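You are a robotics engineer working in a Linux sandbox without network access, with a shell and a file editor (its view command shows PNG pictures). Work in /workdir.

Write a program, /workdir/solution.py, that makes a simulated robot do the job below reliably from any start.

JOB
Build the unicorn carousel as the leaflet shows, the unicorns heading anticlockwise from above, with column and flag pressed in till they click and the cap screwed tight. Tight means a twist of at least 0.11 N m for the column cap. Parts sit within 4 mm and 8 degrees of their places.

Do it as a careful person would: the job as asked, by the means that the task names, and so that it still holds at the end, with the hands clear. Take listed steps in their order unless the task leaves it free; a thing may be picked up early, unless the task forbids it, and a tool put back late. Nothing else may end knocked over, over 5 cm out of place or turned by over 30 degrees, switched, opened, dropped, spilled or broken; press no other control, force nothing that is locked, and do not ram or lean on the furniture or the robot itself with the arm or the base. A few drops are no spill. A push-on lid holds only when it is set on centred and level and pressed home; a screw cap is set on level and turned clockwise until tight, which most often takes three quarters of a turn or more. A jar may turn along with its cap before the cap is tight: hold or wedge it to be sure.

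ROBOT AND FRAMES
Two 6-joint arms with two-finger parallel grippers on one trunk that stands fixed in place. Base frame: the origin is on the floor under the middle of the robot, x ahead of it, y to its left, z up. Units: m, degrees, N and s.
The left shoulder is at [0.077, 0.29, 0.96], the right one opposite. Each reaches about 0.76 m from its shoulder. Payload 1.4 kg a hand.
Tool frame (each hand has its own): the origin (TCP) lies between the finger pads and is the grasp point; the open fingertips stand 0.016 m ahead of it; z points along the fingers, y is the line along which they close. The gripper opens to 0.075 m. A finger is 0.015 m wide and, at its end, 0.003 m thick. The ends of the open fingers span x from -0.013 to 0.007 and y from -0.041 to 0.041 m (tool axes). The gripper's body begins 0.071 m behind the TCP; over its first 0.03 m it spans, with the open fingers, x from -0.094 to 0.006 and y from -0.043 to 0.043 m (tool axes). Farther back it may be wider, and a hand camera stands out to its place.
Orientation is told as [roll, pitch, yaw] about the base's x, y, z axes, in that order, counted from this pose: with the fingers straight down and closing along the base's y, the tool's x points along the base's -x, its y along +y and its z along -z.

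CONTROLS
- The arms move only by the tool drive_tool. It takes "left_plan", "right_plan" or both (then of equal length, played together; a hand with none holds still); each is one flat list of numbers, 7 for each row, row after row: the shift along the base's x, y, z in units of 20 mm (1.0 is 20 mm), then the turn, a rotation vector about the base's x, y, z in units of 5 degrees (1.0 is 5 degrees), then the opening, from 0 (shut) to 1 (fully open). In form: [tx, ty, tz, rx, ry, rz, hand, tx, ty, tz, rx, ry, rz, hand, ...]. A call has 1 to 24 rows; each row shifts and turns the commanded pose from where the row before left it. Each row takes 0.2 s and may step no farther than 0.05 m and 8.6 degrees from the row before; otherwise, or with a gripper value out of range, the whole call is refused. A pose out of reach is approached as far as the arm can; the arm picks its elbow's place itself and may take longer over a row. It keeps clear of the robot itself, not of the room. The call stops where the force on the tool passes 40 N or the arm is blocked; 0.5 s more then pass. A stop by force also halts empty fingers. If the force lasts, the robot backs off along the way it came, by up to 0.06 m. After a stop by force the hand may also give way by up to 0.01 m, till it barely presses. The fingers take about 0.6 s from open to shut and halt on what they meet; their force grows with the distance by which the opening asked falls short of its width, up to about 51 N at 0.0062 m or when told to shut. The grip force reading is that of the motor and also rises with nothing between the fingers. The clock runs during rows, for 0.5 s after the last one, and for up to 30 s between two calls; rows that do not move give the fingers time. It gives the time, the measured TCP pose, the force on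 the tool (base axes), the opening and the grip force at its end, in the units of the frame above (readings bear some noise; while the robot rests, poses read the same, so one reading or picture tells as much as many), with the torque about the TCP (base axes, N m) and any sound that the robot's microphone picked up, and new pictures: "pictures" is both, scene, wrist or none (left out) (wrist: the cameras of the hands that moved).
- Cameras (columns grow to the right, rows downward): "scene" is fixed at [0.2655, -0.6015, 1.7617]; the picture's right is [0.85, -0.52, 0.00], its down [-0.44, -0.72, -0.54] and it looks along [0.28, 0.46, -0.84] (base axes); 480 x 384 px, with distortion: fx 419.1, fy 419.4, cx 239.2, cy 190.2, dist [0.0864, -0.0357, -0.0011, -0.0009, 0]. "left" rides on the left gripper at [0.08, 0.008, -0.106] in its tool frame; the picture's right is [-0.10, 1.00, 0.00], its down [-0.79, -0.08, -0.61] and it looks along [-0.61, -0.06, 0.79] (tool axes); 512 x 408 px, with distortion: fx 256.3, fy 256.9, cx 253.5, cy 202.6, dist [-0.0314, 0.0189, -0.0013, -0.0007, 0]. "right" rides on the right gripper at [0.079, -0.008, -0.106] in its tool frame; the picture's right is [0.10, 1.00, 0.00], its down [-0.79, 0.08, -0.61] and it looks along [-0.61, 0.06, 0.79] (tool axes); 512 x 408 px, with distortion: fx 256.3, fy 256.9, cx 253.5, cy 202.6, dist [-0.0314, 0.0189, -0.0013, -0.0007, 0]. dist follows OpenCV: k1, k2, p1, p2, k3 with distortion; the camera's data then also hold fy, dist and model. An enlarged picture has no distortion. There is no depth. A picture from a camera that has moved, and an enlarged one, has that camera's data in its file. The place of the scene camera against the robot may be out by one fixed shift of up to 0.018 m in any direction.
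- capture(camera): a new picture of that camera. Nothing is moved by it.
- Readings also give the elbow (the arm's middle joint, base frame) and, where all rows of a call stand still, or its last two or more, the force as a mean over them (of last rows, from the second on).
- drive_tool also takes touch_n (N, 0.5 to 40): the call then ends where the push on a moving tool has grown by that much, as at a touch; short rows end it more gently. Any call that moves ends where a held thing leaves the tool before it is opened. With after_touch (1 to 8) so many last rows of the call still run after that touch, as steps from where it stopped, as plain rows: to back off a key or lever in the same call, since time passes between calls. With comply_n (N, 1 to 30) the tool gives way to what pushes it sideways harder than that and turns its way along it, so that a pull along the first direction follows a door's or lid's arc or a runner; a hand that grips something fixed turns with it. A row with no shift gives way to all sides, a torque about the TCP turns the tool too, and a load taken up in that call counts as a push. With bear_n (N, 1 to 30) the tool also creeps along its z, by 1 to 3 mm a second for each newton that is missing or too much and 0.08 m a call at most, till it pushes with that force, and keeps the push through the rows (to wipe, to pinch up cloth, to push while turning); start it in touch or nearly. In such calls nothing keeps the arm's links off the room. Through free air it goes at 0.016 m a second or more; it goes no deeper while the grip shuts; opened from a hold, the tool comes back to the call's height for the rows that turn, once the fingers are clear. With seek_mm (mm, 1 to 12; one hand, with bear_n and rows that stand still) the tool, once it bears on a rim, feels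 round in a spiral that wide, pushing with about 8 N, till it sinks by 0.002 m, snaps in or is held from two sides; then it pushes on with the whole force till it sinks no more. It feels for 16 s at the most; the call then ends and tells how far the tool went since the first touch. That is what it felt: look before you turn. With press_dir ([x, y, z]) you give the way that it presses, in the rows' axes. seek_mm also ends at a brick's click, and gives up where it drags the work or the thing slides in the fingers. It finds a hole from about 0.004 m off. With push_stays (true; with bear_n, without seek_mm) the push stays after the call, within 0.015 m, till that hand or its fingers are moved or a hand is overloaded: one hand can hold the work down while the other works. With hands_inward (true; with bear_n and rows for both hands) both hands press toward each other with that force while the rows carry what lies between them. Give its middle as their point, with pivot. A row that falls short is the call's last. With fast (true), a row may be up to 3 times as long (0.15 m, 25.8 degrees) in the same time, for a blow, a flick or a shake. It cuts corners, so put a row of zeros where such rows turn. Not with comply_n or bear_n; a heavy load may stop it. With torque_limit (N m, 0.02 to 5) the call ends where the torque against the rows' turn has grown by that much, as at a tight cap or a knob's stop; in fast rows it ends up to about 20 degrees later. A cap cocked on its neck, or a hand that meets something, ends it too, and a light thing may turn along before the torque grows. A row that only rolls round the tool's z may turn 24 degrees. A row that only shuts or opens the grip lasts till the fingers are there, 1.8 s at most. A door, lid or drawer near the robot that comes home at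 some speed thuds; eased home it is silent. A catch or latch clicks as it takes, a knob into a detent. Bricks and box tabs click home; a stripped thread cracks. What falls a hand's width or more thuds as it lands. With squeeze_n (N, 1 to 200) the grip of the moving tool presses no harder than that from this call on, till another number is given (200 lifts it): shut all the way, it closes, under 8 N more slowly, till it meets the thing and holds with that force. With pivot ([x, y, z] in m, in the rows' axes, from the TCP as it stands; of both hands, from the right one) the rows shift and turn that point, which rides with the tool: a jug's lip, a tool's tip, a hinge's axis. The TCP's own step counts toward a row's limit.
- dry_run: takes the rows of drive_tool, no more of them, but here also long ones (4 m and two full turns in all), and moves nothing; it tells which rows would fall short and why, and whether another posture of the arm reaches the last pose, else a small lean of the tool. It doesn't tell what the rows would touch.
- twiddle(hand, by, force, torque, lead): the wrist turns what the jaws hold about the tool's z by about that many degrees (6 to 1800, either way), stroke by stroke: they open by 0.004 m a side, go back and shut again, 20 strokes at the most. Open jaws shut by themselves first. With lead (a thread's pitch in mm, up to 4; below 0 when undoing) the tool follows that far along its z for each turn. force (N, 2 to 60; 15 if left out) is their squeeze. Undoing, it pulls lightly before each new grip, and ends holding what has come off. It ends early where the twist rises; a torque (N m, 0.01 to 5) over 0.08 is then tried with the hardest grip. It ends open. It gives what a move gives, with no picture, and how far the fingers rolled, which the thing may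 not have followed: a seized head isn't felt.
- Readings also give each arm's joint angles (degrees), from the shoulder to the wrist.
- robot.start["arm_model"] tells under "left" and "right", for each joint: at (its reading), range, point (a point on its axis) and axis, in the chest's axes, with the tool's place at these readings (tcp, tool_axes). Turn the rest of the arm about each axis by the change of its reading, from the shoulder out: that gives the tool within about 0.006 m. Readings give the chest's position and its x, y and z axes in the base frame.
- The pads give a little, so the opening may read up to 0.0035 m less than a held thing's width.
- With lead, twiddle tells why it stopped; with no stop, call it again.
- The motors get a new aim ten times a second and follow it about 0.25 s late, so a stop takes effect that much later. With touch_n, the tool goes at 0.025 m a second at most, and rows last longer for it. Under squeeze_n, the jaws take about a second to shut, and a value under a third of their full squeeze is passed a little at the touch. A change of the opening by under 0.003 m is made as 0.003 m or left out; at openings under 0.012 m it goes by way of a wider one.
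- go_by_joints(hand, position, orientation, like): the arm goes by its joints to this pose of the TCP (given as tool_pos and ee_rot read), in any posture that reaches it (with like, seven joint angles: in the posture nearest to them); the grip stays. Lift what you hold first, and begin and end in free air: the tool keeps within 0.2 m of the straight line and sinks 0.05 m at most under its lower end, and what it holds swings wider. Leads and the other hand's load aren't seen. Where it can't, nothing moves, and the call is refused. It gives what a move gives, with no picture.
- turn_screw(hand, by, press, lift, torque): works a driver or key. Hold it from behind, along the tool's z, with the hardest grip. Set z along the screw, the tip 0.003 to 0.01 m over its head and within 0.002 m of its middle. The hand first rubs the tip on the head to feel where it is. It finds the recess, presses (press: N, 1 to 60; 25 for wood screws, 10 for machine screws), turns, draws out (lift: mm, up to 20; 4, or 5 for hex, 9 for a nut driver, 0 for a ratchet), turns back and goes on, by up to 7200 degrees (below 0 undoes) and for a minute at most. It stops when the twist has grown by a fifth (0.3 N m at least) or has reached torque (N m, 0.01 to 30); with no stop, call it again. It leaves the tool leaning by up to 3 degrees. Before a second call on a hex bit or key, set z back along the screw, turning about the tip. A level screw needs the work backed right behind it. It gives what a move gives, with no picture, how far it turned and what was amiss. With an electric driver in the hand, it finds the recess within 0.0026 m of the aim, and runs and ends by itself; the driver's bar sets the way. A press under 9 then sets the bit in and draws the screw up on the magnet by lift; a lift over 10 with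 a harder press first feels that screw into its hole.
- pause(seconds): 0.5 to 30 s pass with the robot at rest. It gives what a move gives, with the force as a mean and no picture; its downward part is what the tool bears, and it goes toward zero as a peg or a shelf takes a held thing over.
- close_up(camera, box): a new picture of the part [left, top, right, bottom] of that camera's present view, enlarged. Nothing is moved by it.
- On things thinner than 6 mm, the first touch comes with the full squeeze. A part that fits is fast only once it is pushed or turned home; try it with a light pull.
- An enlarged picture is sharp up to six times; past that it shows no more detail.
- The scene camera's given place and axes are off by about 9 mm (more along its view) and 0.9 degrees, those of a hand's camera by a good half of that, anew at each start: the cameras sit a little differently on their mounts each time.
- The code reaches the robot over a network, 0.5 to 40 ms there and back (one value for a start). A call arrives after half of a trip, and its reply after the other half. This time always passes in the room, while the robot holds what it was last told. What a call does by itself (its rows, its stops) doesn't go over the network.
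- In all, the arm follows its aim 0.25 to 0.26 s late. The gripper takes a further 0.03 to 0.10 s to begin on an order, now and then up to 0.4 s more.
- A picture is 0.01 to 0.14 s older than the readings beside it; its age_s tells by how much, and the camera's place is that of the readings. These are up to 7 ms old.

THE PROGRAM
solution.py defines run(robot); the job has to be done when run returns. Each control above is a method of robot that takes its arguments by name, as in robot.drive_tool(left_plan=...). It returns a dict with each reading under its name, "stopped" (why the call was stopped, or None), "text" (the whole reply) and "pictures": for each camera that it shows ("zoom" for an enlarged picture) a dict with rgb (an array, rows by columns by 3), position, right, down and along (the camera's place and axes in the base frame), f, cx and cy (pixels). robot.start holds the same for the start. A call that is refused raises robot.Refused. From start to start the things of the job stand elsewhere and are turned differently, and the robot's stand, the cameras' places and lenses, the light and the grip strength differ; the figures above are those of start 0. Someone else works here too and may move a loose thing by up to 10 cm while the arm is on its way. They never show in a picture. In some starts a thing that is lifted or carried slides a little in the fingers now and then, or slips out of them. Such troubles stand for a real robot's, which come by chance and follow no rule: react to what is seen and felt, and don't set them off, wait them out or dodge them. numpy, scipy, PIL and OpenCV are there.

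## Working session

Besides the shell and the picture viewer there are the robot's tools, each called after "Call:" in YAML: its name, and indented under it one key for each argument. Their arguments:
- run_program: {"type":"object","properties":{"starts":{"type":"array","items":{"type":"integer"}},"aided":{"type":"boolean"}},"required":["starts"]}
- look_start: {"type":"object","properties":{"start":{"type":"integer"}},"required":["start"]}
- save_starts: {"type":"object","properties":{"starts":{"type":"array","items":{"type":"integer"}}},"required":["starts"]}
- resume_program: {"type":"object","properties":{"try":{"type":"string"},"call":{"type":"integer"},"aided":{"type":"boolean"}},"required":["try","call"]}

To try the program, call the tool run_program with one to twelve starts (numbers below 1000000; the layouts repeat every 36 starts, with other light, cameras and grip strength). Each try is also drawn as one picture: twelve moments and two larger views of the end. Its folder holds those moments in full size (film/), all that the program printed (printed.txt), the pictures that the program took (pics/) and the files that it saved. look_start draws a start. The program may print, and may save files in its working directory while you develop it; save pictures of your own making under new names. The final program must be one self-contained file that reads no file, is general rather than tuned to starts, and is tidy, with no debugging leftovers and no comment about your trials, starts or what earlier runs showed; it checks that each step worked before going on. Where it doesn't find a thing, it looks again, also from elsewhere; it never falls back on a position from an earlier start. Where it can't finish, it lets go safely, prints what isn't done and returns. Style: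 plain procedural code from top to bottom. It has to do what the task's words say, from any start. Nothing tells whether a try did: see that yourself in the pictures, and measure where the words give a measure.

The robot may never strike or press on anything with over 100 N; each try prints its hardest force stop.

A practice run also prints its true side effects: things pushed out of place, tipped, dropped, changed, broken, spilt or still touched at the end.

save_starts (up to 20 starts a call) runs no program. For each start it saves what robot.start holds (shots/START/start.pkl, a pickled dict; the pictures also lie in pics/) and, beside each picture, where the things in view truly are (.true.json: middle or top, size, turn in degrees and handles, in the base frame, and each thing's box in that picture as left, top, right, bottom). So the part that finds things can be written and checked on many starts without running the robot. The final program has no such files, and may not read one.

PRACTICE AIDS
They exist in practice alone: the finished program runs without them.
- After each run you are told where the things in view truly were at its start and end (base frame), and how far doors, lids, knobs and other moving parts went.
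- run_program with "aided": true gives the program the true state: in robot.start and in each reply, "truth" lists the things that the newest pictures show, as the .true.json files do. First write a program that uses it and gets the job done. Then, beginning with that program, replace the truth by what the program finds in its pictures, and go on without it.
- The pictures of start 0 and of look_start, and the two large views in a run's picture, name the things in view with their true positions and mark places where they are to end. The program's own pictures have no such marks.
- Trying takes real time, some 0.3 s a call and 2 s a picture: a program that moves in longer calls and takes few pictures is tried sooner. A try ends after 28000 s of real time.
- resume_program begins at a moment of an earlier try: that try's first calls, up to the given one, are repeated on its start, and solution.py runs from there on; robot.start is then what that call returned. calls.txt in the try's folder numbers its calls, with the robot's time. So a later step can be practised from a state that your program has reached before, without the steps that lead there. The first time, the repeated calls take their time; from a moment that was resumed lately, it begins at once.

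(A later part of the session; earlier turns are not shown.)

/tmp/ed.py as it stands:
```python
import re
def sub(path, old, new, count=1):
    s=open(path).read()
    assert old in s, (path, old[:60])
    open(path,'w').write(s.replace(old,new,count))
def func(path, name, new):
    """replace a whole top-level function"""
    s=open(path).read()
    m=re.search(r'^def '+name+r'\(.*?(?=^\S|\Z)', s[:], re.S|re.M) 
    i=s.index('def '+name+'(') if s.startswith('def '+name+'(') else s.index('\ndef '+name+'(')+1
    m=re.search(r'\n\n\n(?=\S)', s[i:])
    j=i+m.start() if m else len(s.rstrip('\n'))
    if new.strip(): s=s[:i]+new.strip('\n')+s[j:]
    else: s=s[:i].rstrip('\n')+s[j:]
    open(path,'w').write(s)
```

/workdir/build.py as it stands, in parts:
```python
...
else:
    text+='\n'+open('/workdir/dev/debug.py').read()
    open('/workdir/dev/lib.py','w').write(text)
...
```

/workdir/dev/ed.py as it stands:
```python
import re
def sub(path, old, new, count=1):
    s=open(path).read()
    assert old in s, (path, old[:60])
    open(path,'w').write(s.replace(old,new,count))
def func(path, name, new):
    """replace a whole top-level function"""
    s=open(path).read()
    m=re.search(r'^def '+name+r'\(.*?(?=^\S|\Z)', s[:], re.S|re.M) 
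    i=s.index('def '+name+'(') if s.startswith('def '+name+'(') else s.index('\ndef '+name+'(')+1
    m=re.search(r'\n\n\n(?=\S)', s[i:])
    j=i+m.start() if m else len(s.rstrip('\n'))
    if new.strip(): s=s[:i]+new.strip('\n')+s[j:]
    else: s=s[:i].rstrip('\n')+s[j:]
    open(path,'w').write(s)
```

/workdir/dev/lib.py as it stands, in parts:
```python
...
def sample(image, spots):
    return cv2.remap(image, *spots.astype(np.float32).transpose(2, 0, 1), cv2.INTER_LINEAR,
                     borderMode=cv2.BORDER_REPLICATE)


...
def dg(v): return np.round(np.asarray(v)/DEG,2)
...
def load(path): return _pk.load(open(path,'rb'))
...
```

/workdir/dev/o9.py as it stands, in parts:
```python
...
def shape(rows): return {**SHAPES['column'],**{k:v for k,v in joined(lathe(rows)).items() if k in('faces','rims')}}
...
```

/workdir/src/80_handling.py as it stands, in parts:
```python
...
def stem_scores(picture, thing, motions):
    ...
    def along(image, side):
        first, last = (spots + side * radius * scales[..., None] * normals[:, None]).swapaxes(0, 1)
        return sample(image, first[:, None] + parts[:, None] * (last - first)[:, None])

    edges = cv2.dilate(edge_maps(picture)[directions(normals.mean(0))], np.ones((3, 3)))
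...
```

```bash
cd /workdir; cat > /tmp/e2.py <<'EOF'
import sys; sys.path.insert(0,'/workdir/dev')
from ed import *
H='/workdir/src/80_handling.py'
sub(H,'''        return sample(image, first[:, None] + parts[:, None] * (last - first)[:, None])
''','''        lines = first[:, None] + parts[:, None] * (last - first)[:, None]
        return sample(image, lines.reshape(len(motions), -1, 2)).reshape(lines.shape[:2])
''')
EOF
python3 /tmp/e2.py; ./lg 072_start38 'axle|poles|spin found|settled' 170 228 860
```

```text
[228|450] look deck [0.91 0.92] [386 382] [ 0.4 -0.6  1.9][ 0.27 -0.   -1.24]
[228|450] ON share 0.90 colours 0.82 of 0.82 [ 0.4 -0.6  1.9][ 0.27 -0.   -1.24]
[228|450] saved w02
[228|450] saved s04
[228|450] PUT column real 284 MB 716
[228|450] plan column right 3.4
[232|461] gap -2.1
[232|461] take column right share 0.82 colours 0.39 [0.3 0.5 0.4][-0.1   0.14  0.21]
[234|467]   width 40.4 16.2 [ 3.   0.9 -0.5][-0.17 -0.61 -0.17]
[244|492] recognise column share 0.83 colours 0.46 [ 521.3 -373.5  771.4] lean 91.3 moved 4.3
[244|492] gap 0.2
[244|492] plan column right 1.7
[249|507] gap -2.4
[249|507] take column right share 0.77 colours 0.48 [2.8 2.2 1.3][-0.67 -0.04  0.26]
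[254|518]   width 40.5 16.4 [-0.1 -0.   0.2][-0.31 -0.45 -0.35]
[258|531] watch seen 1.00 1.00 across 1.00 [-212.7  155.2  134.3]
[258|531] right [ 26.08  23.6  110.26  -3.91 -19.73 -15.26]
[260|531] look column [0.81 0.61] [98 94] [-0.6  0.4 -2.1][ 1.14 -0.08 -3.26]
[260|531] aim 0 [ -0.1   1.1 -14.8][-0.92 -0.22  0.01]
[268|544] look column [0.71 0.64] [98 96] [ 0.4 -0.   1. ][-0.   -0.17 -0.04]
[268|544] aim 1 [-0.  -0.5 -0.2][0.16 0.28 0.  ]
[269|546] plunge 0.1 [ 0.    0.32  0.05 -0.17  0.    0.  ] [-3.   -2.3   3.9  -0.03  0.11 -0.02]
[271|546] look column [0.78 0.68] [98 98] [0.1 0.2 0.2][ 0.09 -0.04 -0.4 ]
[271|546] engage [ 0.33 -0.68  0.67] aimed [0.2 0.4] landed [0.6 0.5]
[272|549] plunge 0.2 [ 0.    0.13  0.   -0.21 -0.08  0.  ] [-3.9  -1.7   3.3  -0.02  0.12 -0.03]
[274|549] look column [0.77 0.64] [98 99] [-0.1  0.1 -0.1][ 0.07  0.06 -0.88]
[274|549] engage [ 0.36 -0.8   0.25] aimed [0.2 0.4] landed [0.7 0.5]
[277|550] look column [0.73 0.66] [96 98] [ 0.1 -0.2  0. ][-0.01 -0.03 -1.99]
[277|550] aim 0 [ 0.3 -0.6 -1.8][ 0.07 -0.    0.  ]
[280|553] look column [0.7  0.61] [96 97] [ 0.1 -0.  -0. ][-0.07 -0.07 -0.04]
[280|553] aim 1 [ 0.   0.1 -0.7][0.44 0.24 0.  ]
[281|555] plunge -0.4 [ 0.    0.46  0.03 -0.2  -0.   -0.04] [-4.4  -2.    1.8   0.    0.09 -0.03]
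[283|555] look column [0.78 0.64] [100  99] [-0.6  0.5  0. ][0.23 0.36 0.03]
[283|555] engage [0.55 0.66 0.06] aimed [-0.6 -0.2] landed [-0.7  0.5]
[284|558] plunge -0.3 [ 0.    0.04  0.   -0.   -0.   -0.02] [-6.6  -3.2   2.9   0.04  0.01 -0.05]
[286|558] look column [0.73 0.68] [100  98] [-0.3  0.1 -0. ][ 0.08  0.12 -0.21]
[286|558] engage [ 0.7   0.77 -0.08] aimed [-0.6 -0.2] landed [-0.8  0.6]
[289|560] look column [0.78 0.63] [98 97] [ 0.7 -0.5  0. ][-0.25 -0.46 -1.67]
[289|560] aim 0 [ 1.9  0.6 -3.8][0.54 0.   0.01]
[295|568] look column [0.67 0.67] [97 94] [ 0.2 -0.1  0. ][-0.07 -0.04 -0.07]
[295|568] aim 1 [-0.8 -0.6 -1.3][0.43 0.41 0.  ]
[296|571] plunge -0.3 [0.   0.36 0.15 0.05 0.   0.  ] [-3.9  -1.1   1.6   0.05 -0.03  0.01]
[298|571] look column [0.8  0.61] [99 98] [-0.3  0.3  0. ][ 0.14  0.14 -0.58]
[298|571] engage [0.21 0.35 0.24] aimed [ 0.7 -0.3] landed [-0.4  0.2]
[299|573] plunge -0.2 [0.   0.04 0.   0.02 0.   0.  ] [-4.6  -2.6   3.1   0.02 -0.02  0.01]
[301|573] look column [0.81 0.63] [99 98] [-0.  0. -0.][ 0.03  0.01 -0.99]
[301|573] engage [0.21 0.35 0.14] aimed [ 0.7 -0.3] landed [-0.4  0.2]
[304|575] look column [0.78 0.66] [96 95] [ 0.2 -0.3  0. ][-0.15 -0.14 -1.89]
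[304|575] aim 0 [ 1.5  0.5 -6.4][0.49 0.24 0.  ]
[312|587] look column [0.62 0.69] [96 96] [ 0.3 -0.   1.1][-0.02 -0.14 -0.06]
[312|587] aim 1 [-0.4  0.5 -0.8][0.61 0.55 0.  ]
[313|589] plunge 0.4 [ 0.    0.35  0.   -0.03 -0.02 -0.31] [-3.4  -2.7   1.8   0.03  0.05 -0.07]
[315|589] look column [0.7  0.62] [98 97] [0.  0.1 0.1][ 0.1  -0.08 -1.31]
[315|589] engage [-1.32 -1.11  0.63] aimed [ 0.5 -1.1] landed [ 1.2 -1.3]
[316|592] plunge 0.4 [ 0.    0.05  0.   -0.09 -0.    0.  ] [-4.1  -1.7   3.8  -0.02  0.1  -0.02]
[318|592] look column [0.74 0.64] [97 98] [-0.1  0.1  0. ][ 0.04  0.03 -1.56]
[318|592] engage [-1.26 -1.21  0.56] aimed [ 0.5 -1.1] landed [ 1.2 -1.2]
[321|594] look column [0.79 0.68] [98 98] [-0.   0.1  0. ][ 0.04 -0.04 -2.46]
[321|594] aim 0 [-0.7  0.6 -2.9][0.85 0.35 0.01]
[327|602] look column [0.69 0.61] [98 96] [ 0.2 -0.2 -0. ][-0.09 -0.06 -0.05]
[327|602] in hand 0.48/0.62 0.60/0.74 0.52/0.69 [-1.9  1.3 -3.1][-0.02  0.06 -1.22]
[327|602] aim 1 [ 1.8 -1.4  1.3][ 0.72 -0.11  0.01]
[331|608] look column [0.52 0.59] [108  94] [ 1.4 -1.3  0.9][0.34 0.06 0.05]
[331|608] in hand 0.38/0.52 0.22/0.52 0.56/0.72 0.47/0.66 [-1.8  1.5 -0.8][-0.31 -0.07  3.81]
[331|608] aim 2 [ 0.4 -0.4  0.5][ 0.74 -0.23  0.01]
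[332|611] plunge -1.7 [ 0.    0.45  0.02 -0.09  0.    0.  ] [-1.5  -1.4   1.2   0.01  0.   -0.01]
[334|611] look column [0.36 0.72] [101  94] [ 1.  -1.5 -4.2][0.39 0.24 0.39]
[334|611] in hand 0.36/0.51 0.57/0.75 0.42/0.59 [0.1 1.1 5.5][-0.18 -0.5   0.7 ]
[334|611] engage [-0.12 -0.64 -0.83] aimed [-0.3  0.4] landed [ 0.6 -0.1]
[335|614] plunge -3.7 [ 0.    0.32  0.03 -0.    0.    0.  ] [-4.9  -2.1   1.5  -0.06 -0.02  0.  ]
[337|614] look column [0.56 0.62] [100  96] [ 0.2 -0.8  2.5][ 0.29  0.64 -0.08]
[337|614] in hand 0.43/0.56 0.35/0.55 0.58/0.72 0.56/0.70 [ 0.2  0.6 -1.5][-0.24 -0.55  0.5 ]
[337|614] engage [-0.51  0.21 -2.48] aimed [-0.3  0.4] landed [-0.2 -0.5]
[338|618] lower 0.0 4.1 [1.5 0.7 4.1][-0.22 -0.19  0.04] [-1.3  -1.4   4.3  -0.15  0.14  0.  ]
[340|618] look column [0.78 0.6 ] [98 96] [ 0.7 -0.6  1.8][-0.13  0.25 -1.04]
[340|618] engage [-1.56  0.06 -0.65]
[343|619] look column [0.73 0.65] [98 94] [0.2 0.1 0.1][ 0.06 -0.17 -2.08]
[343|619] aim 0 [-2.2  1.3 -3.3][ 0.59 -0.46  0.01]
[346|622] look column [0.68 0.63] [98 93] [ 0.1 -0.2 -0.1][-0.16 -0.01 -0.04]
[346|622] in hand 0.50/0.63 0.55/0.70 0.52/0.68 [-2.   1.3 -2.9][ 0.02  0.19 -0.16]
[346|622] aim 1 [ 1.7 -1.7  1.5][ 0.36 -0.98  0.  ]
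[349|625] look column [0.39 0.62] [104  97] [ 1.  -1.   1.1][0.5  0.25 0.01]
[349|625] in hand 0.33/0.48 0.60/0.74 0.47/0.65 [-1.1  1.1 -0.8][-0.51 -0.57  0.22]
[349|625] aim 2 [-0.1 -0.8  0.7][ 0.69 -0.43  0.01]
[350|628] plunge -1.3 [0.   0.35 0.   0.02 0.19 0.  ] [-3.1  -2.    0.9  -0.01  0.    0.03]
[352|628] look column [0.32 0.77] [105  94] [ 0.7 -1.4 -4.6][ 0.33  0.25 -0.22]
[352|628] in hand 0.35/0.51 0.24/0.51 0.54/0.74 0.35/0.53 [0.2 1.  5.4][-0.19 -0.38  2.62]
[352|628] engage [-0.21 -1.42 -0.92] aimed [0.6 1.2] landed [ 1.4 -0.2]
[353|632] plunge -3.3 [ 0.    0.28  0.   -0.    0.    0.  ] [-4.9  -3.    1.1   0.07  0.    0.  ]
[355|632] look column [0.63 0.6 ] [99 96] [ 0.6 -0.7  2.6][0.23 0.54 0.15]
[355|632] in hand 0.46/0.59 0.63/0.76 0.56/0.70 [-0.5  0.8 -2.1][-0.21 -0.4  -1.81]
[355|632] engage [-0.58 -0.76 -1.85] aimed [0.6 1.2] landed [ 0.7 -0.6]
[356|635] lower 0.0 5.2 [4.2 2.3 5.1][ 0.18 -0.94  0.15] [-0.1  -0.6   3.3  -0.11  0.06 -0.04]
[358|635] look column [0.8  0.63] [96 95] [ 0.7 -0.5  2.4][ 0.1   0.36 -0.78]
[358|635] engage [-0.91 -4.11  0.42]
[361|636] look column [0.82 0.66] [96 94] [0.2 0.  0.1][ 0.01 -0.11 -1.78]
[361|636] MISHAP the column does not go on
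[371|665] watch seen 1.00 1.00 across 1.00 [-242.6  138.9  153.8]
[371|665] right [ 26.84  23.95 109.29  -1.88 -19.73 -17.  ]
[373|665] look column [0.8  0.59] [95 80] [0.3 0.1 0. ][-0.05 -0.17 -1.76]
[373|665] aim 0 [  5.6  -0.3 -12.2][ 0.58 -0.47  0.01]
[380|675] look column [0.69 0.65] [96 81] [0.4 0.  1.1][-0.03 -0.18 -0.05]
[380|675] in hand 0.50/0.64 0.57/0.72 0.64/0.74 0.57/0.72 [-1.8  0.8 -2.7][-0.05  0.06  4.07]
[380|675] aim 1 [ 1.2 -0.3  2.1][0.59 0.06 0.01]
[383|679] look column [0.71 0.59] [96 80] [ 1.3 -0.5  3.7][ 0.2   0.26 -0.02]
[383|679] aim 2 [-0.8  0.3 -1.9][0.55 0.07 0.01]
[384|681] plunge -0.7 [ 0.    0.6   0.01 -0.02 -0.01 -0.11] [-2.8  -1.6   1.6   0.01  0.08 -0.01]
[386|681] look column [0.79 0.64] [98 84] [ 0.7 -0.1  0.1][-0.09 -0.33 -0.13]
[386|681] engage [-1.33 -0.56 -0.32] aimed [-0.  -0.6] landed [ 0.6 -1.3]
[387|683] plunge -0.7 [ 0.    0.05  0.   -0.01 -0.01 -0.06] [-5.   -2.3   3.3  -0.04  0.08 -0.04]
[389|683] look column [0.78 0.7 ] [98 84] [ 0.  -0.   0.1][-0.03 -0.06  0.01]
[389|683] engage [-1.42 -0.59 -0.39] aimed [-0.  -0.6] landed [ 0.6 -1.4]
[392|685] look column [0.81 0.68] [95 84] [ 0.1  0.  -0. ][ 0.04 -0.06 -1.37]
[392|685] aim 0 [-2.1  1.  -2.2][0.82 0.41 0.  ]
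[398|694] look column [0.81 0.6 ] [98 81] [-0.3  0.2 -0.1][0.07 0.2  0.04]
[398|694] aim 1 [ 0.2 -0.9 -0.2][ 0.   -0.93  0.  ]
[399|696] plunge -0.4 [ 0.    0.39  0.   -0.08  0.05  0.1 ] [-3.4  -3.    1.3  -0.02  0.    0.08]
[401|696] look column [0.83 0.65] [98 84] [ 0.1 -0.1  0. ][-0.02 -0.03 -0.25]
[401|696] engage [ 1.25 -0.09 -0.01] aimed [-0.2  1.3] landed [0.1 1.2]
[402|699] plunge -0.3 [ 0.    0.08 -0.05  0.   -0.04  0.  ] [-8.   -3.4   3.1  -0.03 -0.05  0.03]
[404|699] look column [0.82 0.61] [98 84] [-0.1  0.   0. ][-0.02 -0.05 -0.11]
[404|699] engage [ 1.15 -0.17 -0.13] aimed [-0.2  1.3] landed [0.2 1.1]
[407|701] look column [0.76 0.65] [96 81] [ 0.3 -0.1 -0. ][-0.06 -0.14 -1.39]
[407|701] aim 0 [ 1.1 -0.3 -4.2][ 0.21 -1.13  0.  ]
[411|705] look column [0.69 0.7 ] [96 81] [-0. -0. -0.][-0.02  0.07 -0.02]
[411|705] in hand 0.53/0.66 0.59/0.72 0.64/0.74 0.59/0.72 [-2.   0.9 -2.7][-0.06  0.05  0.57]
[411|705] aim 1 [ 1.8 -1.1  1.4][ 0.03 -0.03  0.  ]
[416|712] look column [0.78 0.67] [98 78] [ 1.7 -0.9  2.6][0.12 0.08 0.02]
[416|712] aim 2 [-2.1  0.9 -4.8][0.03 0.35 0.  ]
[419|715] look column [0.8  0.62] [98 81] [0.  0.1 0.1][-0.02 -0.02 -0.03]
[419|715] aim 3 [-0.1  0.5  0.3][ 0.26 -0.06  0.  ]
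[420|717] plunge -2.0 [ 0.    0.51  0.03 -0.12 -0.04 -0.25] [-2.9  -2.1   3.6  -0.04  0.08 -0.08]
[422|717] look column [0.84 0.6 ] [99 85] [ 0.1 -0.1  0. ][-0.02 -0.02  0.42]
[422|717] engage [-0.57  0.56 -1.71] aimed [-0.5 -0.2] landed [-0.6 -0.5]
[423|719] plunge -2.0 [ 0.    0.04  0.04 -0.1  -0.03 -0.06] [-2.9  -2.4   3.6  -0.09  0.11 -0.04]
[425|719] look column [0.83 0.6 ] [100  85] [-0.1  0.  -0. ][0.01 0.02 0.46]
[425|719] engage [-0.55  0.64 -1.8 ] aimed [-0.5 -0.2] landed [-0.7 -0.5]
[426|722] lower 0.0 4.9 [-0.1 -0.7  5. ][-0.17 -0.28  0.  ] [-4.7  -2.1   5.3  -0.15  0.19 -0.05]
[428|722] look column [0.86 0.63] [98 84] [-0.1  0.   0. ][ 0.    0.06 -0.44]
[428|722] engage [-0.5   0.73 -1.97]
[431|724] look column [0.86 0.59] [99 85] [ 0.1 -0.  -0. ][-0.01 -0.08  1.9 ]
[431|724] aim 0 [3.3 2.5 0.2][ 0.68 -0.58  0.01]
[435|728] look column [0.71 0.61] [98 80] [0.4 0.  1.1][ 0.   -0.12  0.05]
[435|728] aim 1 [-0.5 -0.2 -1.7][-0.02  0.07  0.  ]
[436|730] plunge -1.4 [ 0.    0.66  0.   -0.01  0.    0.  ] [-2.2  -2.3   1.9   0.01  0.1   0.01]
[438|730] look column [0.85 0.63] [98 83] [-0.2  0.2  0. ][ 0.07  0.12 -0.28]
[438|730] engage [ 0.53  0.17 -0.71] aimed [0.  0.3] landed [-0.2  0.5]
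[439|733] plunge -0.9 [ 0.    0.03  0.02 -0.06  0.    0.01] [-2.2  -1.3   3.7  -0.07  0.07 -0.01]
[441|733] look column [0.84 0.64] [98 83] [-0.1  0.1  0. ][ 0.02  0.1  -0.13]
[441|733] engage [ 0.62  0.28 -0.79] aimed [0.  0.3] landed [-0.3  0.6]
[444|735] look column [0.79 0.64] [98 84] [ 0.2 -0.1 -0. ][-0.03 -0.2   1.18]
[444|735] aim 0 [2.9 0.8 0.2][ 0.43 -1.1   0.  ]
[450|743] look column [0.69 0.62] [97 80] [ 0.2 -0.2 -0. ][-0.09 -0.11 -0.  ]
[450|743] in hand 0.51/0.63 0.23/0.51 0.66/0.77 0.56/0.70 [-2.1  0.9 -2.8][-0.04  0.07  0.03]
[450|743] aim 1 [ 1.8 -0.8  1.6][ 0.47 -0.23  0.01]
[453|746] look column [0.65 0.55] [96 78] [ 1.4 -0.4  3.9][0.27 0.31 0.02]
[453|746] in hand 0.47/0.57 0.23/0.51 0.62/0.74 0.58/0.70 [-1.3  0.7 -3.5][-0.28 -0.52  0.23]
[453|746] aim 2 [ 0.5 -0.4  0.3][0.87 0.59 0.  ]
[454|750] plunge -4.5 [ 0.    0.8   0.04 -0.13 -0.06 -0.39] [-3.7  -0.7   1.7   0.02 -0.03 -0.03]
[456|750] look column [0.39 0.72] [93 81] [ 1.1 -0.9 -1.8][0.42 0.57 0.12]
[456|750] in hand 0.38/0.51 0.63/0.76 0.46/0.59 [0.4 0.4 3.6][-0.29 -0.67  6.82]
[456|750] engage [-0.96 -0.24 -2.63] aimed [0.  0.5] landed [ 0.4 -0.9]
[457|753] lower 1.5 9.8 [3.4 3.4 9.8][ 1.   -0.91  0.11] [-3.3  -2.2   7.3  -0.13  0.09  0.  ]
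[458|756] press 17.5 [ 0.07  6.5   4.63  8.58  3.66 -0.06] False [-3.3  -1.7   6.6  -0.06  0.06  0.04]
[460|756] look column [0.79 0.66] [94 79] [-0.7 -1.9  3.6][-0.81  1.07 -1.24]
[460|756] seat 19 [-1.31  0.09 12.48]
[461|758] lower 1.5 13.0 [ 6.8  2.4 12.7][ 0.89 -1.55  0.16] [-6.2  -5.2   5.9   0.02  0.1   0.04]
[462|762] press 19.5 [0.08 7.36 5.15 9.32 3.83 0.01] False [-4.1  -3.7   7.   -0.01  0.13  0.02]
[464|762] look column [0.55 0.76] [83 71] [-0.3 -0.9  0.5][ 0.32 -0.36  0.48]
[464|762] in hand 0.50/0.61 0.50/0.62 0.64/0.72 0.50/0.62 [0.  0.9 1.3][ 0.1  -0.03  4.21]
[464|762] seat 21 [-1.23 -0.94 11.49]
[465|766] lower 1.5 12.9 [ 3.7  1.2 12.7][ 1.01 -1.1  -0.05] [-6.7  -4.5   5.6   0.04  0.08  0.  ]
[466|770] press 22.5 [ 0.09  8.54  5.86  9.96  4.57 -0.18] False [-5.7  -3.7   3.7   0.07  0.03  0.03]
[468|770] look column [0.68 0.55] [79 58] [-2.1 -2.3 -1. ][-1.41  1.47 -1.93]
[468|770] in hand 0.46/0.59 0.54/0.66 0.54/0.67 0.54/0.67 [-0.5 -0.6  0.6][-0.74  0.37  0.17]
[468|770] seat 24 [-1.23 -0.84  8.45]
[469|773] lower 1.5 8.1 [6.6 4.6 7.4][ 0.97 -1.49  0.24] [ 0.5  -0.7   7.5  -0.17  0.18 -0.01]
[470|775] EVENT right ['stopped in row 9 (right hand): the arm was blocked; the commanded pose is now the measured one']
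[470|775] press 25.5 [ 0.1   9.8   6.67 11.73  5.07 -0.15] False [-3.2  -2.4   6.4  -0.12  0.12  0.  ]
[472|775] look column [0.62 0.73] [69 49] [-1.2 -2.2  0.3][-1.02  0.78  0.36]
[472|775] in hand 0.50/0.62 0.48/0.62 0.48/0.63 0.47/0.62 [0. 0. 0.][0. 0. 0.]
[472|775] seat 27 [-1.75 -0.72  4.75]
[472|775] MISHAP the column does not go home
[479|791] look column [0.75 0.75] [120 104] [0.  0.1 2.8][-0.18 -0.03 -0.22]
[479|791] ON share 0.72 colours 0.41 of 0.45 [0.  0.1 2.8][-0.18 -0.03 -0.22]
[479|791] plan column right 0.2
[482|798] gap 6.3
[482|798] take column right share 0.74 colours 0.34 [0.9 1.9 0.6][ 0.51 -0.8   0.2 ]
[487|809]   width 40.8 16.5 [-1.6 -0.1 -6.4][-0.45  1.09  0.4 ]
[489|816] watch seen 0.00 1.00 across 0.98 [-96.1 244.3 134.9]
[490|817] lower 1.5 -2.7 [-2.1  1.4 -2.7][0.27 0.55 0.58] [ 1.    1.6  -0.1   0.02 -0.13 -0.01]
[491|821] press 17.5 [ 0.07  6.69  4.63 11.14 -0.54 -0.07] False [ 3.5   3.1  -0.4   0.06 -0.1  -0.04]
[493|821] look column [0.85 0.59] [62 85] [ 0.6 -0.2  3.2][-0.63  0.45  0.12]
[493|821] seat 19 [-0.3   0.15  0.11]
[494|823] lower 1.5 -1.8 [-0.2 -1.  -1.8][ 0.2   0.16 -0.09] [ 2.1   1.    1.8  -0.02  0.04  0.04]
[495|827] EVENT right ['heard: snap']
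[495|827] press 19.5 [ 0.08  7.48  5.16 12.63 -0.55 -0.07] True [ 0.7   0.4  -0.5   0.1  -0.18  0.08]
[497|827] look column [0.79 0.56] [ 63 100] [-1.8 -0.6  1.7][-0.85  2.23  0.04]
[497|827] seat 21 [-0.35 -0.53 -0.06]
[501|831] look column [0.78 0.76] [158 124] [ 0.5 -1.   1.1][ 0.63 -2.13  1.59]
[501|831] ON share 0.74 colours 0.40 of 0.37 [ 0.5 -1.   1.1][ 0.63 -2.13  1.59]
[501|831] saved w03
[501|831] saved s05
[501|831] choose pole 0.3 0.0
[501|831] PUT pole real 652 MB 721
[501|831] plan pole right 0.3
[506|847] gap -0.4
[506|847] take pole right share 0.91 colours 0.95 [-0.9  2.5  1.1][ 1.44  1.88 -0.01]
[510|857]   width 5.2 17.7 [-0.4 -1.2 -1.8][-0.13  0.93 -0.32]
[513|867] watch seen 1.00 1.00 across 0.99 [-263.   104.2  151.5]
[513|867] right [ 24.68  27.85  98.51  21.51 -21.57 -30.09]
[515|867] look pole [1.   0.98] [53 43] [0.1 1.7 3. ][ 3.08 -1.54  0.02]
[515|867]   ends [ 0.2  0.2 -0.2][ 0.03 -0.01  0.  ]
[515|867] aim 0 [ 7.3 -5.5 -9.5][-1.19  0.53 -0.  ]
[521|876] look pole [1.   0.97] [53 39] [-0.2 -0.2  0. ][ 0.15 -0.04  0.  ]
[521|876] aim 1 [-0.1  1.3  0.5][ 0.49 -0.33  0.01]
[524|878] look pole [1.   0.95] [53 40] [ 0.1 -0.1  0. ][-0.02  0.01 -0.  ]
[524|878] aim 2 [-0.5  0.2  0.1][0.4  0.01 0.01]
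[525|880] plunge -4.4 [ 0.    0.8   0.15 -0.28 -0.1  -0.08] [-2.6  -1.9   1.4   0.02  0.   -0.07]
[527|880] look pole [1. 1.] [47 31] [-0. -0.  0.][-0.05 -0.01  0.  ]
[527|880] engage [-0.24  0.09 -3.64] aimed [ 0.4 -0.5] landed [-0.3  0. ]
[528|883] lower 0.8 -1.2 [-0.1  0.7 -1.2][-0.42  0.41  0.1 ] [ 1.   -0.5   5.4  -0.12  0.14 -0.02]
[530|883] look pole [1. 1.] [39 25] [-0.1 -0.1  0. ][ 0.    0.03 -0.  ]
[530|883] seat 0.8 [-0.09  0.18 -0.16]
[534|887] look pole [0.69 0.32] [110  90] [0.3 1.3 2.9][ 0.38 -0.21  0.  ]
[534|887] ON share 0.50 colours 0.68 of 0.68 [0.3 1.3 2.9][ 0.38 -0.21  0.  ]
[534|887] saved w04
[534|887] choose pole 0.2 0.0
[534|887] PUT pole real 697 MB 721
[534|887] plan pole right 0.2
[539|903] gap 1.5
[539|903] take pole right share 0.90 colours 0.95 [ 1.4 -1.8  0.7][ 2.49 -0.87  0.03]
[543|912]   width 5.1 19.1 [-0.1  3.8 -2.5][ 1.86 -2.83  2.45]
[547|925] watch seen 1.00 1.00 across 1.00 [-123.2  256.9  147.9]
[547|925] right [ 41.07  23.74 112.59  -5.28   7.99  10.61]
[549|925] look pole [0.98 0.97] [44 68] [2.1 1.3 3.5][-0.14  0.34  0.03]
[549|925]   ends [ 0.3 -0.  -0.2][-0.01 -0.01  0.  ]
[549|925] aim 0 [  6.6  -7.7 -13.4][-1.13 -2.4  -0.03]
[557|939] look pole [0.98 1.  ] [44 65] [-0.4  0.2  0.2][0.19 0.13 0.  ]
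[557|939] aim 1 [ 1.1 -1.3 -0.6][-0.51 -0.8  -0.  ]
[563|947] look pole [0.98 0.97] [44 65] [-0.1  0.1  0. ][0.01 0.11 0.  ]
[563|947] aim 2 [ 0.8 -0.9 -0.9][-0.48 -0.81 -0.  ]
[570|958] look pole [0.98 1.  ] [43 66] [0.1 0.1 0.2][ 0.05 -0.01 -0.  ]
[570|958] aim 3 [-0.2 -0.3 -1.5][-0.04 -0.5   0.  ]
[571|961] plunge -6.7 [ 0.    1.26  0.07 -0.17 -0.07 -0.28] [-3.7  -3.2   1.6   0.01  0.06  0.  ]
[573|961] look pole [1. 1.] [34 59] [-0.1 -0.1  0. ][-0.01 -0.01  0.  ]
[573|961] engage [-0.03  0.43 -6.07] aimed [-0.2  0.1] landed [-0.4  0.2]
[574|963] lower 0.8 -1.5 [ 1.8  2.8 -1.5][ 0.16 -0.16 -0.01] [-0.4  -0.3   4.5  -0.03  0.14  0.03]
[576|963] look pole [1. 1.] [30 56] [-0.4 -0.1  0. ][-0.13  0.32  0.  ]
[576|963] seat 0.8 [0.09 0.24 0.44]
[580|968] look pole [0.99 0.96] [104 110] [0.9 0.2 2.7][-0.54  0.7   1.41]
[580|968] ON share 0.93 colours 0.98 of 0.96 [0.9 0.2 2.7][-0.54  0.7   1.41]
[580|968] saved w05
[580|968] choose pole 0.5 0.0
[580|968] PUT pole real 765 MB 721
[580|968] plan pole right 0.4
[584|979] gap 0.8
[584|979] take pole right share 0.91 colours 0.95 [3.1 1.7 0.2][-1.02  2.51 -0.03]
[589|990]   width 0.0 16.6 [8.1 0.9 3.1][ 0.03 -1.58  0.09]
[589|990] MISHAP the hand is not holding the pole properly
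[600|1014] recognise pole share 0.80 colours 0.19 [ 405.4 -401.9  806.5] lean 6.3 moved 6.3
[600|1014] gap -4.0
[600|1014] choose pole 0.5 0.0
[600|1014] plan pole right 0.5
[604|1024] gap 1.9
[604|1024] take pole right share 0.79 colours 0.95 [-0.4 -1.9  2. ][2.85 0.46 0.26]
[609|1035]   width 5.1 18.2 [ 3.6 -3.9  0.6][-1.44 -1.85  1.33]
[613|1052] watch seen 1.00 0.97 across 0.97 [-282.     6.6  122.6]
[613|1052] right [ 18.34  43.35  77.11  24.47 -37.26 -40.02]
[615|1052] look pole [1.   0.48] [40 23] [ 1.9  7.2 -0.9][ 3.03 -1.67  0.02]
[615|1052]   ends [ 0.5  1.4 -0.4][ 9.71 -2.59  0.2 ]
[615|1052] aim 0 [  0.   -6.9 -13.6][-9.77  2.65 -0.28]
[623|1067] look pole [1. 1.] [49 40] [-0.1 -0.1  0.1][-0.24  0.01 -0.  ]
[623|1067] aim 1 [ 2.9 -2.6 -7.1][ 0.73 -0.    0.01]
[631|1079] look pole [0.93 0.97] [46 34] [ 0.  -0.2 -0.1][-0.27 -0.03  0.  ]
[631|1079] aim 2 [-0.6  2.2  2.8][3.51 3.24 0.06]
[638|1090] look pole [1.   0.98] [50 42] [0.5 0.1 1.1][ 0.18 -0.28 -0.02]
[638|1090] aim 3 [3.  3.7 0.1][-1.28 -3.92  0.04]
[645|1100] look pole [1.   0.95] [48 42] [0.1 0.1 0.2][ 0.06 -0.03 -0.  ]
[645|1100] aim 4 [ 2.4  0.3 -5.4][ 0.1  -0.25  0.  ]
[652|1111] look pole [1.   0.98] [50 42] [ 0.  -0.1  0.1][-0.13  0.01 -0.  ]
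[652|1111] aim 5 [ 1.8  2.6 -5.4][0.33 0.06 0.  ]
[653|1114] plunge -0.6 [ 0.    0.92  0.11 -0.28 -0.41 -0.3 ] [-8.4  -1.7   0.9  -0.04  0.05 -0.08]
[655|1114] look pole [0.96 0.95] [50 39] [-0.  -0.1 -0.2][ 0.11 -0.03 -0.  ]
[655|1114] engage [ 3.44  1.38 -0.07] aimed [-4.3 -1.4] landed [-3.7 -0.1]
[658|1116] look pole [1.   0.95] [50 42] [-0.   0.2  0.1][-0.01  0.03 -0.  ]
[658|1116] aim 0 [ 8.   5.7 -9.2][ 1.21 -1.5   0.  ]
[666|1128] look pole [1.   0.95] [48 42] [ 0.4 -0.   1.2][-0.13 -0.11  0.  ]
[666|1128] aim 1 [ 1.4  1.6 -2.6][ 0.49 -0.6   0.  ]
[673|1139] look pole [0.98 0.96] [48 25] [-0.   0.1  0. ][ 0.11 -0.    0.  ]
[673|1139] aim 2 [-0.7 -1.1  1.2][0.22 0.43 0.01]
[680|1150] look pole [1. 1.] [48 25] [0.  0.  0.2][-0.15 -0.02 -0.  ]
[680|1150] aim 3 [ 0.1 -1.6 -2. ][0.34 0.46 0.  ]
[687|1162] look pole [0.98 0.93] [48 40] [-0.  -0.1  0.1][-0.07  0.01 -0.  ]
[687|1162] aim 4 [-5.7 -2.  -6.2][0.34 0.98 0.  ]
[695|1174] look pole [1.   0.95] [50 42] [-0.   0.1 -0.2][0.17 0.02 0.  ]
[695|1174] aim 5 [-0.2 -3.9  0.1][0.73 0.14 0.01]
[696|1177] plunge -1.7 [0.   0.35 0.11 0.23 0.   0.  ] [ 0.3   0.8   2.8   0.    0.12 -0.03]
[698|1177] look pole [1.   0.98] [50 41] [ 0.  -0.1 -0.2][-0.12  0.   -0.  ]
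[698|1177] engage [ 1.54 -2.75  0.1 ] aimed [1.5 2.7] landed [-0.7  3.1]
[701|1179] look pole [1.   0.98] [50 42] [ 0.  -0.2  0.6][ 0.11 -0.03 -0.01]
[701|1179] aim 0 [  9.4  -0.2 -11.3][ 1.21 -1.83  0.  ]
[709|1192] look pole [1. 1.] [50 40] [-0.   0.1 -0.2][-0.09  0.04 -0.  ]
[709|1192] aim 1 [0.3 3.  0.6][0.65 0.73 0.01]
[716|1203] look pole [1.   0.98] [48 41] [ 0.  0. -0.][ 0.14 -0.02  0.  ]
[716|1203] aim 2 [-1.3 -0.5 -3.1][-0.39  0.05 -0.  ]
[723|1214] look pole [0.98 0.97] [48 37] [-0.1 -0.1  0. ][-0.16  0.02 -0.  ]
[723|1214] aim 3 [-1.5 -1.5  2.4][1.8  3.92 0.15]
[730|1224] look pole [1.   0.95] [48 42] [ 0.1  0.2 -0. ][ 0.2  -0.05 -0.01]
[730|1224] aim 4 [-3.2  2.7 -0.5][-1.2  -2.17  0.03]
[737|1235] look pole [0.98 0.95] [50 42] [-0.   0.  -0.8][-0.04  0.03 -0.  ]
[737|1235] aim 5 [2.5 0.6 2.7][ 0.62 -0.04  0.01]
[738|1238] plunge -1.4 [ 0.    0.13  0.    0.04  0.   -0.28] [-0.4  -0.3   1.4  -0.01  0.04  0.  ]
[740|1238] look pole [0.98 0.95] [45 37] [ 0.1 -0.1  0. ][-0.06 -0.03 -0.  ]
[740|1238] engage [ 1.19  0.41 -0.51] aimed [-0.9  0.2] landed [-1.3 -0. ]
[741|1240] plunge -4.8 [ 0.    0.64 -0.34  0.14 -0.01 -0.36] [-5.7  -1.8   0.8   0.02 -0.05 -0.02]
[743|1240] look pole [1.   0.91] [43 35] [ 0.  -0.1  0. ][ 0.01 -0.03  0.  ]
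[743|1240] engage [ 0.14  0.12 -4.38] aimed [-0.9  0.2] landed [-0.2 -0.1]
[744|1243] lower 0.8 2.3 [0.1 1.5 2.3][ 0.38 -0.05  0.12] [-0.9  -0.8   4.6  -0.09  0.16 -0.04]
[746|1243] look pole [1.   0.93] [39 30] [ 0.1 -0.2 -0. ][-0.29 -0.04  0.  ]
[746|1243] seat 0.8 [-0.02 -0.06  3.58]
[747|1245] lower 1.2 0.2 [1.3 1.4 0.2][ 0.29 -0.31  0.08] [-7.8  -2.4   1.8  -0.06  0.09 -0.02]
[749|1245] look pole [1. 1.] [35 26] [-0.1 -0.1 -0. ][0.04 0.05 0.  ]
[749|1245] seat 1.2 [-0.12  0.05 -0.59]
[753|1250] look pole [0.96 0.89] [110  98] [ 0.6 -0.5  2.6][ 0.63 -3.26  0.45]
[753|1250] ON share 0.89 colours 0.97 of 0.70 [ 0.6 -0.5  2.6][ 0.63 -3.26  0.45]
[753|1250] saved w06
[753|1250] choose pole 2.4 17.0
[753|1250] PUT pole real 1035 MB 721
[761|1272] stroke right 15.8 25.8 [-2.7  2.4  3.2][ 1.1  -0.6   2.06]
[763|1276] plan pole right 0.6
[767|1286] gap 29.1
[767|1286] take pole right share 0.41 colours 0.00 [ 1.2 -6.5 29.1][ 8.53 -0.33  0.05]
[767|1286] MISHAP the pole is not where it was
[779|1318] recognise pole share 0.34 colours 0.05 [ 406.  -348.4  812.8] lean 2.9 moved 105.6
[789|1339] recognise pole share 0.63 colours -0.11 [ 405.5 -334.7  821.7] lean 12.7 moved 21.1
[794|1353] recognise pole share 0.54 colours 0.17 [ 397.8 -329.7  826.8] lean 8.5 moved 28.5
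[798|1359] recognise pole share 0.59 colours 0.64 [ 357.6 -363.6  801.1] lean 83.2 moved 155.6
[839|1451] recognise pole share 0.65 colours 0.06 [ 398.5 -332.2  847.7] lean 6.9 moved 36.3
[844|1462] recognise pole share 0.86 colours 0.19 [634.2  99.5 802.2] lean 3.8 moved 187.4
[844|1462] gap 0.1
[844|1462] choose pole 0.3 0.0
[844|1462] plan pole left 0.3
[848|1478] gap 19.7
[848|1478] take pole left share 0.40 colours 0.00 [ 0.8 -1.6 19.6][ 0.85 -0.36 -0.03]
[848|1478] MISHAP the pole is not where it was
[859|1509] recognise pole share 0.56 colours -0.05 [641.   97.2 871.2] lean 9.5 moved 69.8
```

View /workdir/runs/072_start38/film.png

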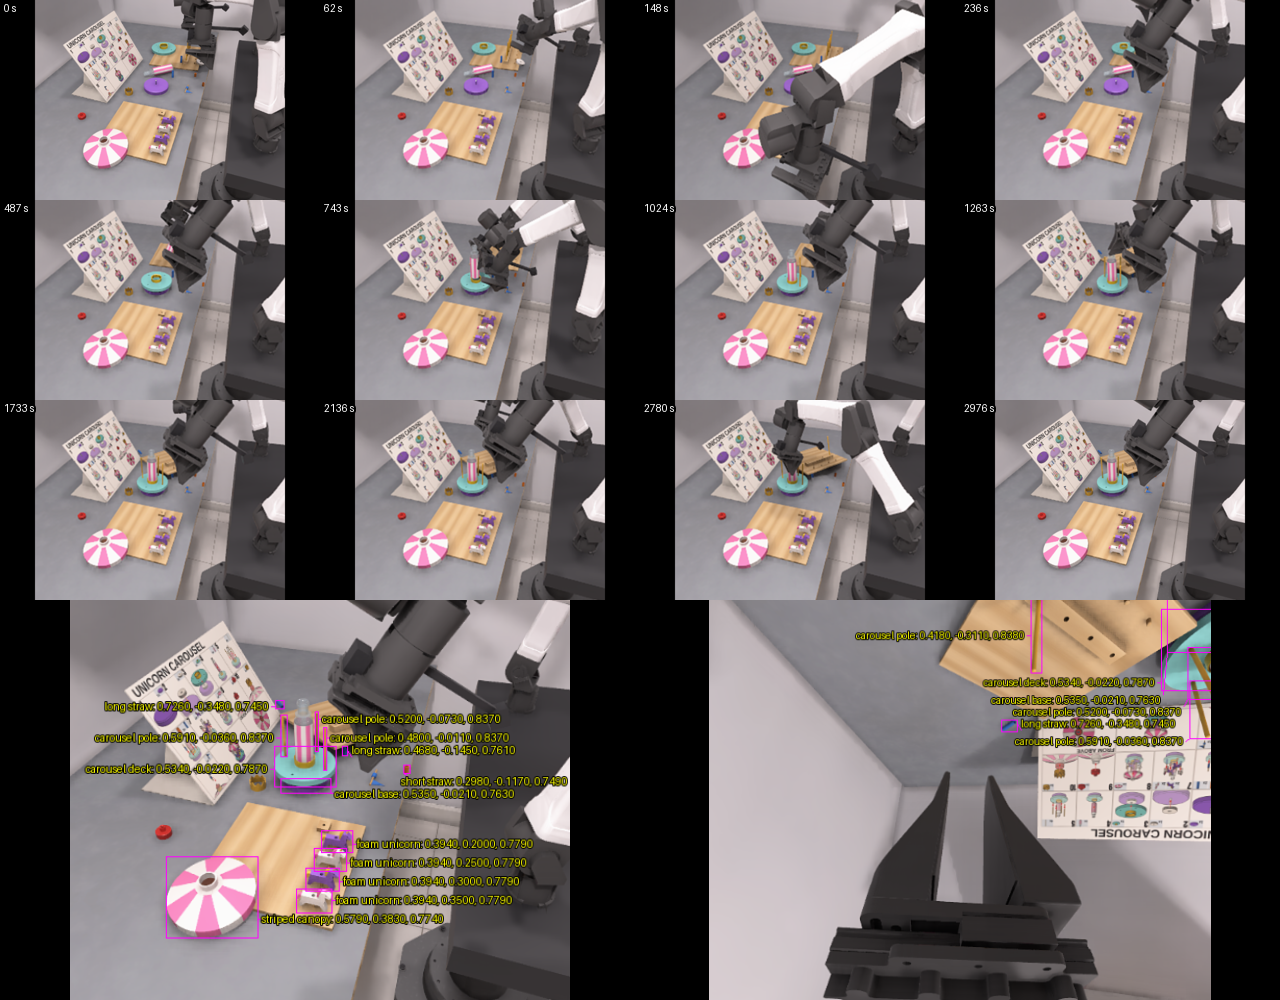

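```bash
cd /workdir; ls runs/072_start38/film/ runs/072_start38/fit | tr '\n' ' ' | cut -c1-1500; echo; cat dev/fits.py; ./py fits.py 4 0.8 '072_start38:584,600,604,614,615,622,623,767'
```

```text
runs/072_start38/film/: 00_0s.png 01_62s.png 02_148s.png 03_236s.png 04_487s.png 05_743s.png 06_1024s.png 07_1263s.png 08_1733s.png 09_2136s.png 10_2780s.png 11_2976s.png  runs/072_start38/fit: 0009.jpg 0012.jpg 0015.jpg 0018.jpg 0020.jpg 0023.jpg 0025.jpg 0027.jpg 0029.jpg 0032.jpg 0034.jpg 0036.jpg 0039.jpg 0041.jpg 0043.jpg 0046.jpg 0049.jpg 0052.jpg 0055.jpg 0057.jpg 0059.jpg 0061.jpg 0063.jpg 0065.jpg 0070.jpg 0072.jpg 0074.jpg 0077.jpg 0081.jpg 0083.jpg 0085.jpg 0088.jpg 0091.jpg 0093.jpg 0097.jpg 0100.jpg 0102.jpg 0104.jpg 0107.jpg 0109.jpg 0112.jpg 0115.jpg 0118.jpg 0120.jpg 0122.jpg 0124.jpg 0126.jpg 0128.jpg 0130.jpg 0132.jpg 0134.jpg 0136.jpg 0139.jpg 0149.jpg 0150.jpg 0154.jpg 0155.jpg 0157.jpg 0158.jpg 0160.jpg 0161.jpg 0163.jpg 0164.jpg 0166.jpg 0167.jpg 0170.jpg 0171.jpg 0176.jpg 0186.jpg 0187.jpg 0191.jpg 0192.jpg 0196.jpg 0197.jpg 0199.jpg 0200.jpg 0202.jpg 0203.jpg 0205.jpg 0206.jpg 0208.jpg 0209.jpg 0211.jpg 0212.jpg 0214.jpg 0215.jpg 0217.jpg 0218.jpg 0220.jpg 0221.jpg 0223.jpg 0224.jpg 0227.jpg 0228.jpg 0232.jpg 0241.jpg 0244.jpg 0249.jpg 0259.jpg 0260.jpg 0267.jpg 0268.jpg 0270.jpg 0271.jpg 0273.jpg 0274.jpg 0276.jpg 0277.jpg 0279.jpg 0280.jpg 0282.jpg 0283.jpg 0285.jpg 0286.jpg 0288.jpg 0289.jpg 0294.jpg 0295.jpg 0297.jpg 0298.jpg 0300.jpg 0301.jpg 0303.jpg 0304.jpg 0311.jpg 0312.jpg 0314.jpg 0315.jpg 0317.jpg 0318.jpg 0320.jpg 0321.jpg 0326.jpg 0327.jpg 0330.jpg 0331.jpg 0333.jpg 0334.jpg 0336.jpg 0337.jpg 0339.jpg 0340.jpg 0342.jpg 0343.jpg 0345.jpg 0

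import sys,glob,cv2,numpy as np,os
from lib import grid
# usage: fits.py cols scale run:n,n,... (n = call number; takes the last fit picture at or before n; n* takes the last two)
ims=[]
for a in sys.argv[3:]:
    r,ns=a.split(':');d=glob.glob(f'/workdir/runs/{r}*')[0];F=sorted(glob.glob(d+'/fit/*.jpg'));N=[int(os.path.basename(f)[:4]) for f in F]
    for n in ns.split(','):
        k=max(i for i,x in enumerate(N) if x<=int(n.rstrip('*')))
        ims+=[cv2.imread(f)[:,:,::-1] for f in F[k-n.count('*'):k+1]]
grid(ims,int(sys.argv[1]),float(sys.argv[2]))
```

View /tmp/a.png

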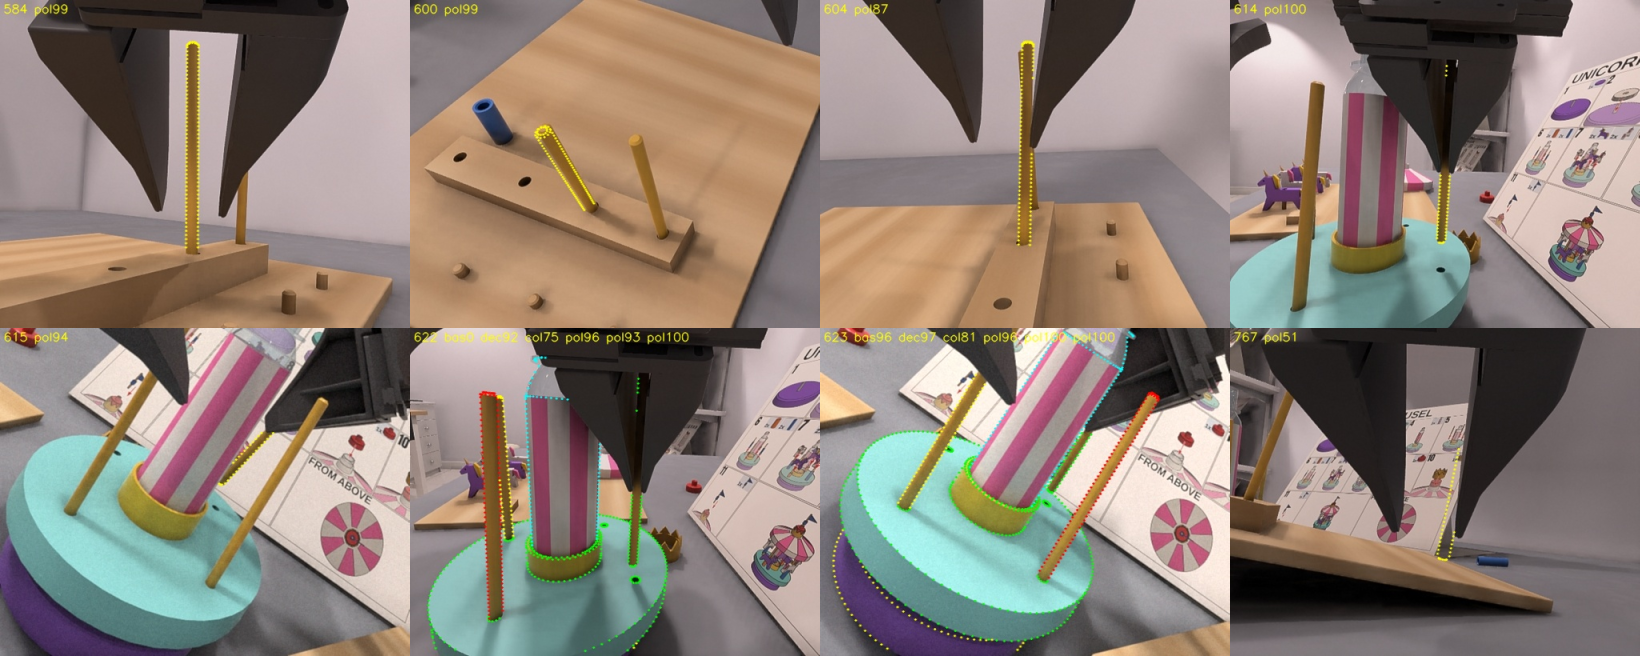

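```bash
cd /workdir; cat > dev/l1.py <<'EOF'
from lib import *
import sys,glob
for r in sys.argv[1:]:
  for f in sorted(glob.glob(f'/workdir/runs/{r}/w*.pkl'))[::2]:
    D=load(f);print(f[-7:],end=' ')
    for a in D['arms']: print(a['side'][0],dg(a['lag'].mean(0)),dg((a['lag'][1]-a['lag'][0])/2),end=' ')
    print()
EOF
./py l1.py 072_start38 072_start54; sed -n 465,474p runs/072_start38/calls.txt | cut -c1-260; grep -c . runs/072_start38/calls.txt; grep -l "EVENT.*stopped in" runs/06[5-9]*/log.txt runs/07*/log.txt
```

```text
w01.pkl l [ 0.33  0.29  0.01 -0.02  0.21  0.27] [0.5  0.99 0.92 0.65 0.82 0.53] r [ 0.17  0.13 -0.31  0.19  0.06  0.1 ] [0.27 1.26 0.79 0.74 0.8  0.88] 
w03.pkl l [ 0.13  0.19 -0.36  0.14 -0.06  0.01] [0.47 0.73 1.17 0.9  0.73 0.48] r [ 0.17 -0.95 -1.1   0.74  0.81 -1.12] [0.43 1.8  0.89 1.39 0.85 0.88] 
w05.pkl l [-0.15  0.17 -0.18  0.08 -0.04 -0.04] [0.35 0.67 1.2  0.97 0.62 0.4 ] r [ 0.98 -1.2  -1.85  0.74  1.15 -1.4 ] [0.33 1.27 1.1  1.4  1.28 0.83] 
w01.pkl l [ 0.   -0.03  0.06 -0.2   0.09 -0.1 ] [0.23 0.87 0.89 1.01 0.61 0.62] r [ 0.07  0.07 -0.58 -0.08  0.07  0.19] [0.26 1.17 1.   0.76 0.82 0.63] 
w03.pkl l [ 0.18  0.32 -0.27  0.1   0.09  0.11] [0.31 0.83 0.89 0.95 0.65 0.65] r [-0.14 -0.17  0.02 -0.07  0.25 -0.29] [0.32 1.28 0.95 0.52 0.87 0.6 ] 
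w05.pkl l [ 0.09  0.14 -0.13 -0.09  0.09  0.16] [0.23 0.75 0.97 0.95 0.63 0.62] r [-0.35 -0.32  0.32 -0.34  0.13 -0.24] [0.45 1.07 0.93 0.6  0.91 0.89] 
w07.pkl l [-0.06  0.16  0.02 -0.09  0.14 -0.02] [0.16 0.69 0.74 0.91 0.65 0.71] r [ 0.06  0.24  0.07 -0.32  0.17  0.3 ] [0.46 1.2  0.67 0.54 0.92 0.65] 
w09.pkl l [ 0.18 -0.   -0.01 -0.07  0.24  0.26] [0.14 0.67 0.91 0.95 0.73 0.53] r [-0.25 -0.33  0.32 -0.3   0.04 -0.24] [0.42 0.92 0.98 0.82 0.87 0.7 ] 
465 765.8 s drive_tool
466 769.7 s drive_tool
467 769.7 s close_up
468 769.7 s close_up
469 772.7 s drive_tool
470 775.0 s drive_tool
471 775.0 s close_up
472 775.0 s close_up
473 777.4 s drive_tool
474 779.9 s drive_tool
1444
runs/068_start17/log.txt
runs/069_start18/log.txt
runs/072_start38/log.txt
runs/072_start54/log.txt
```

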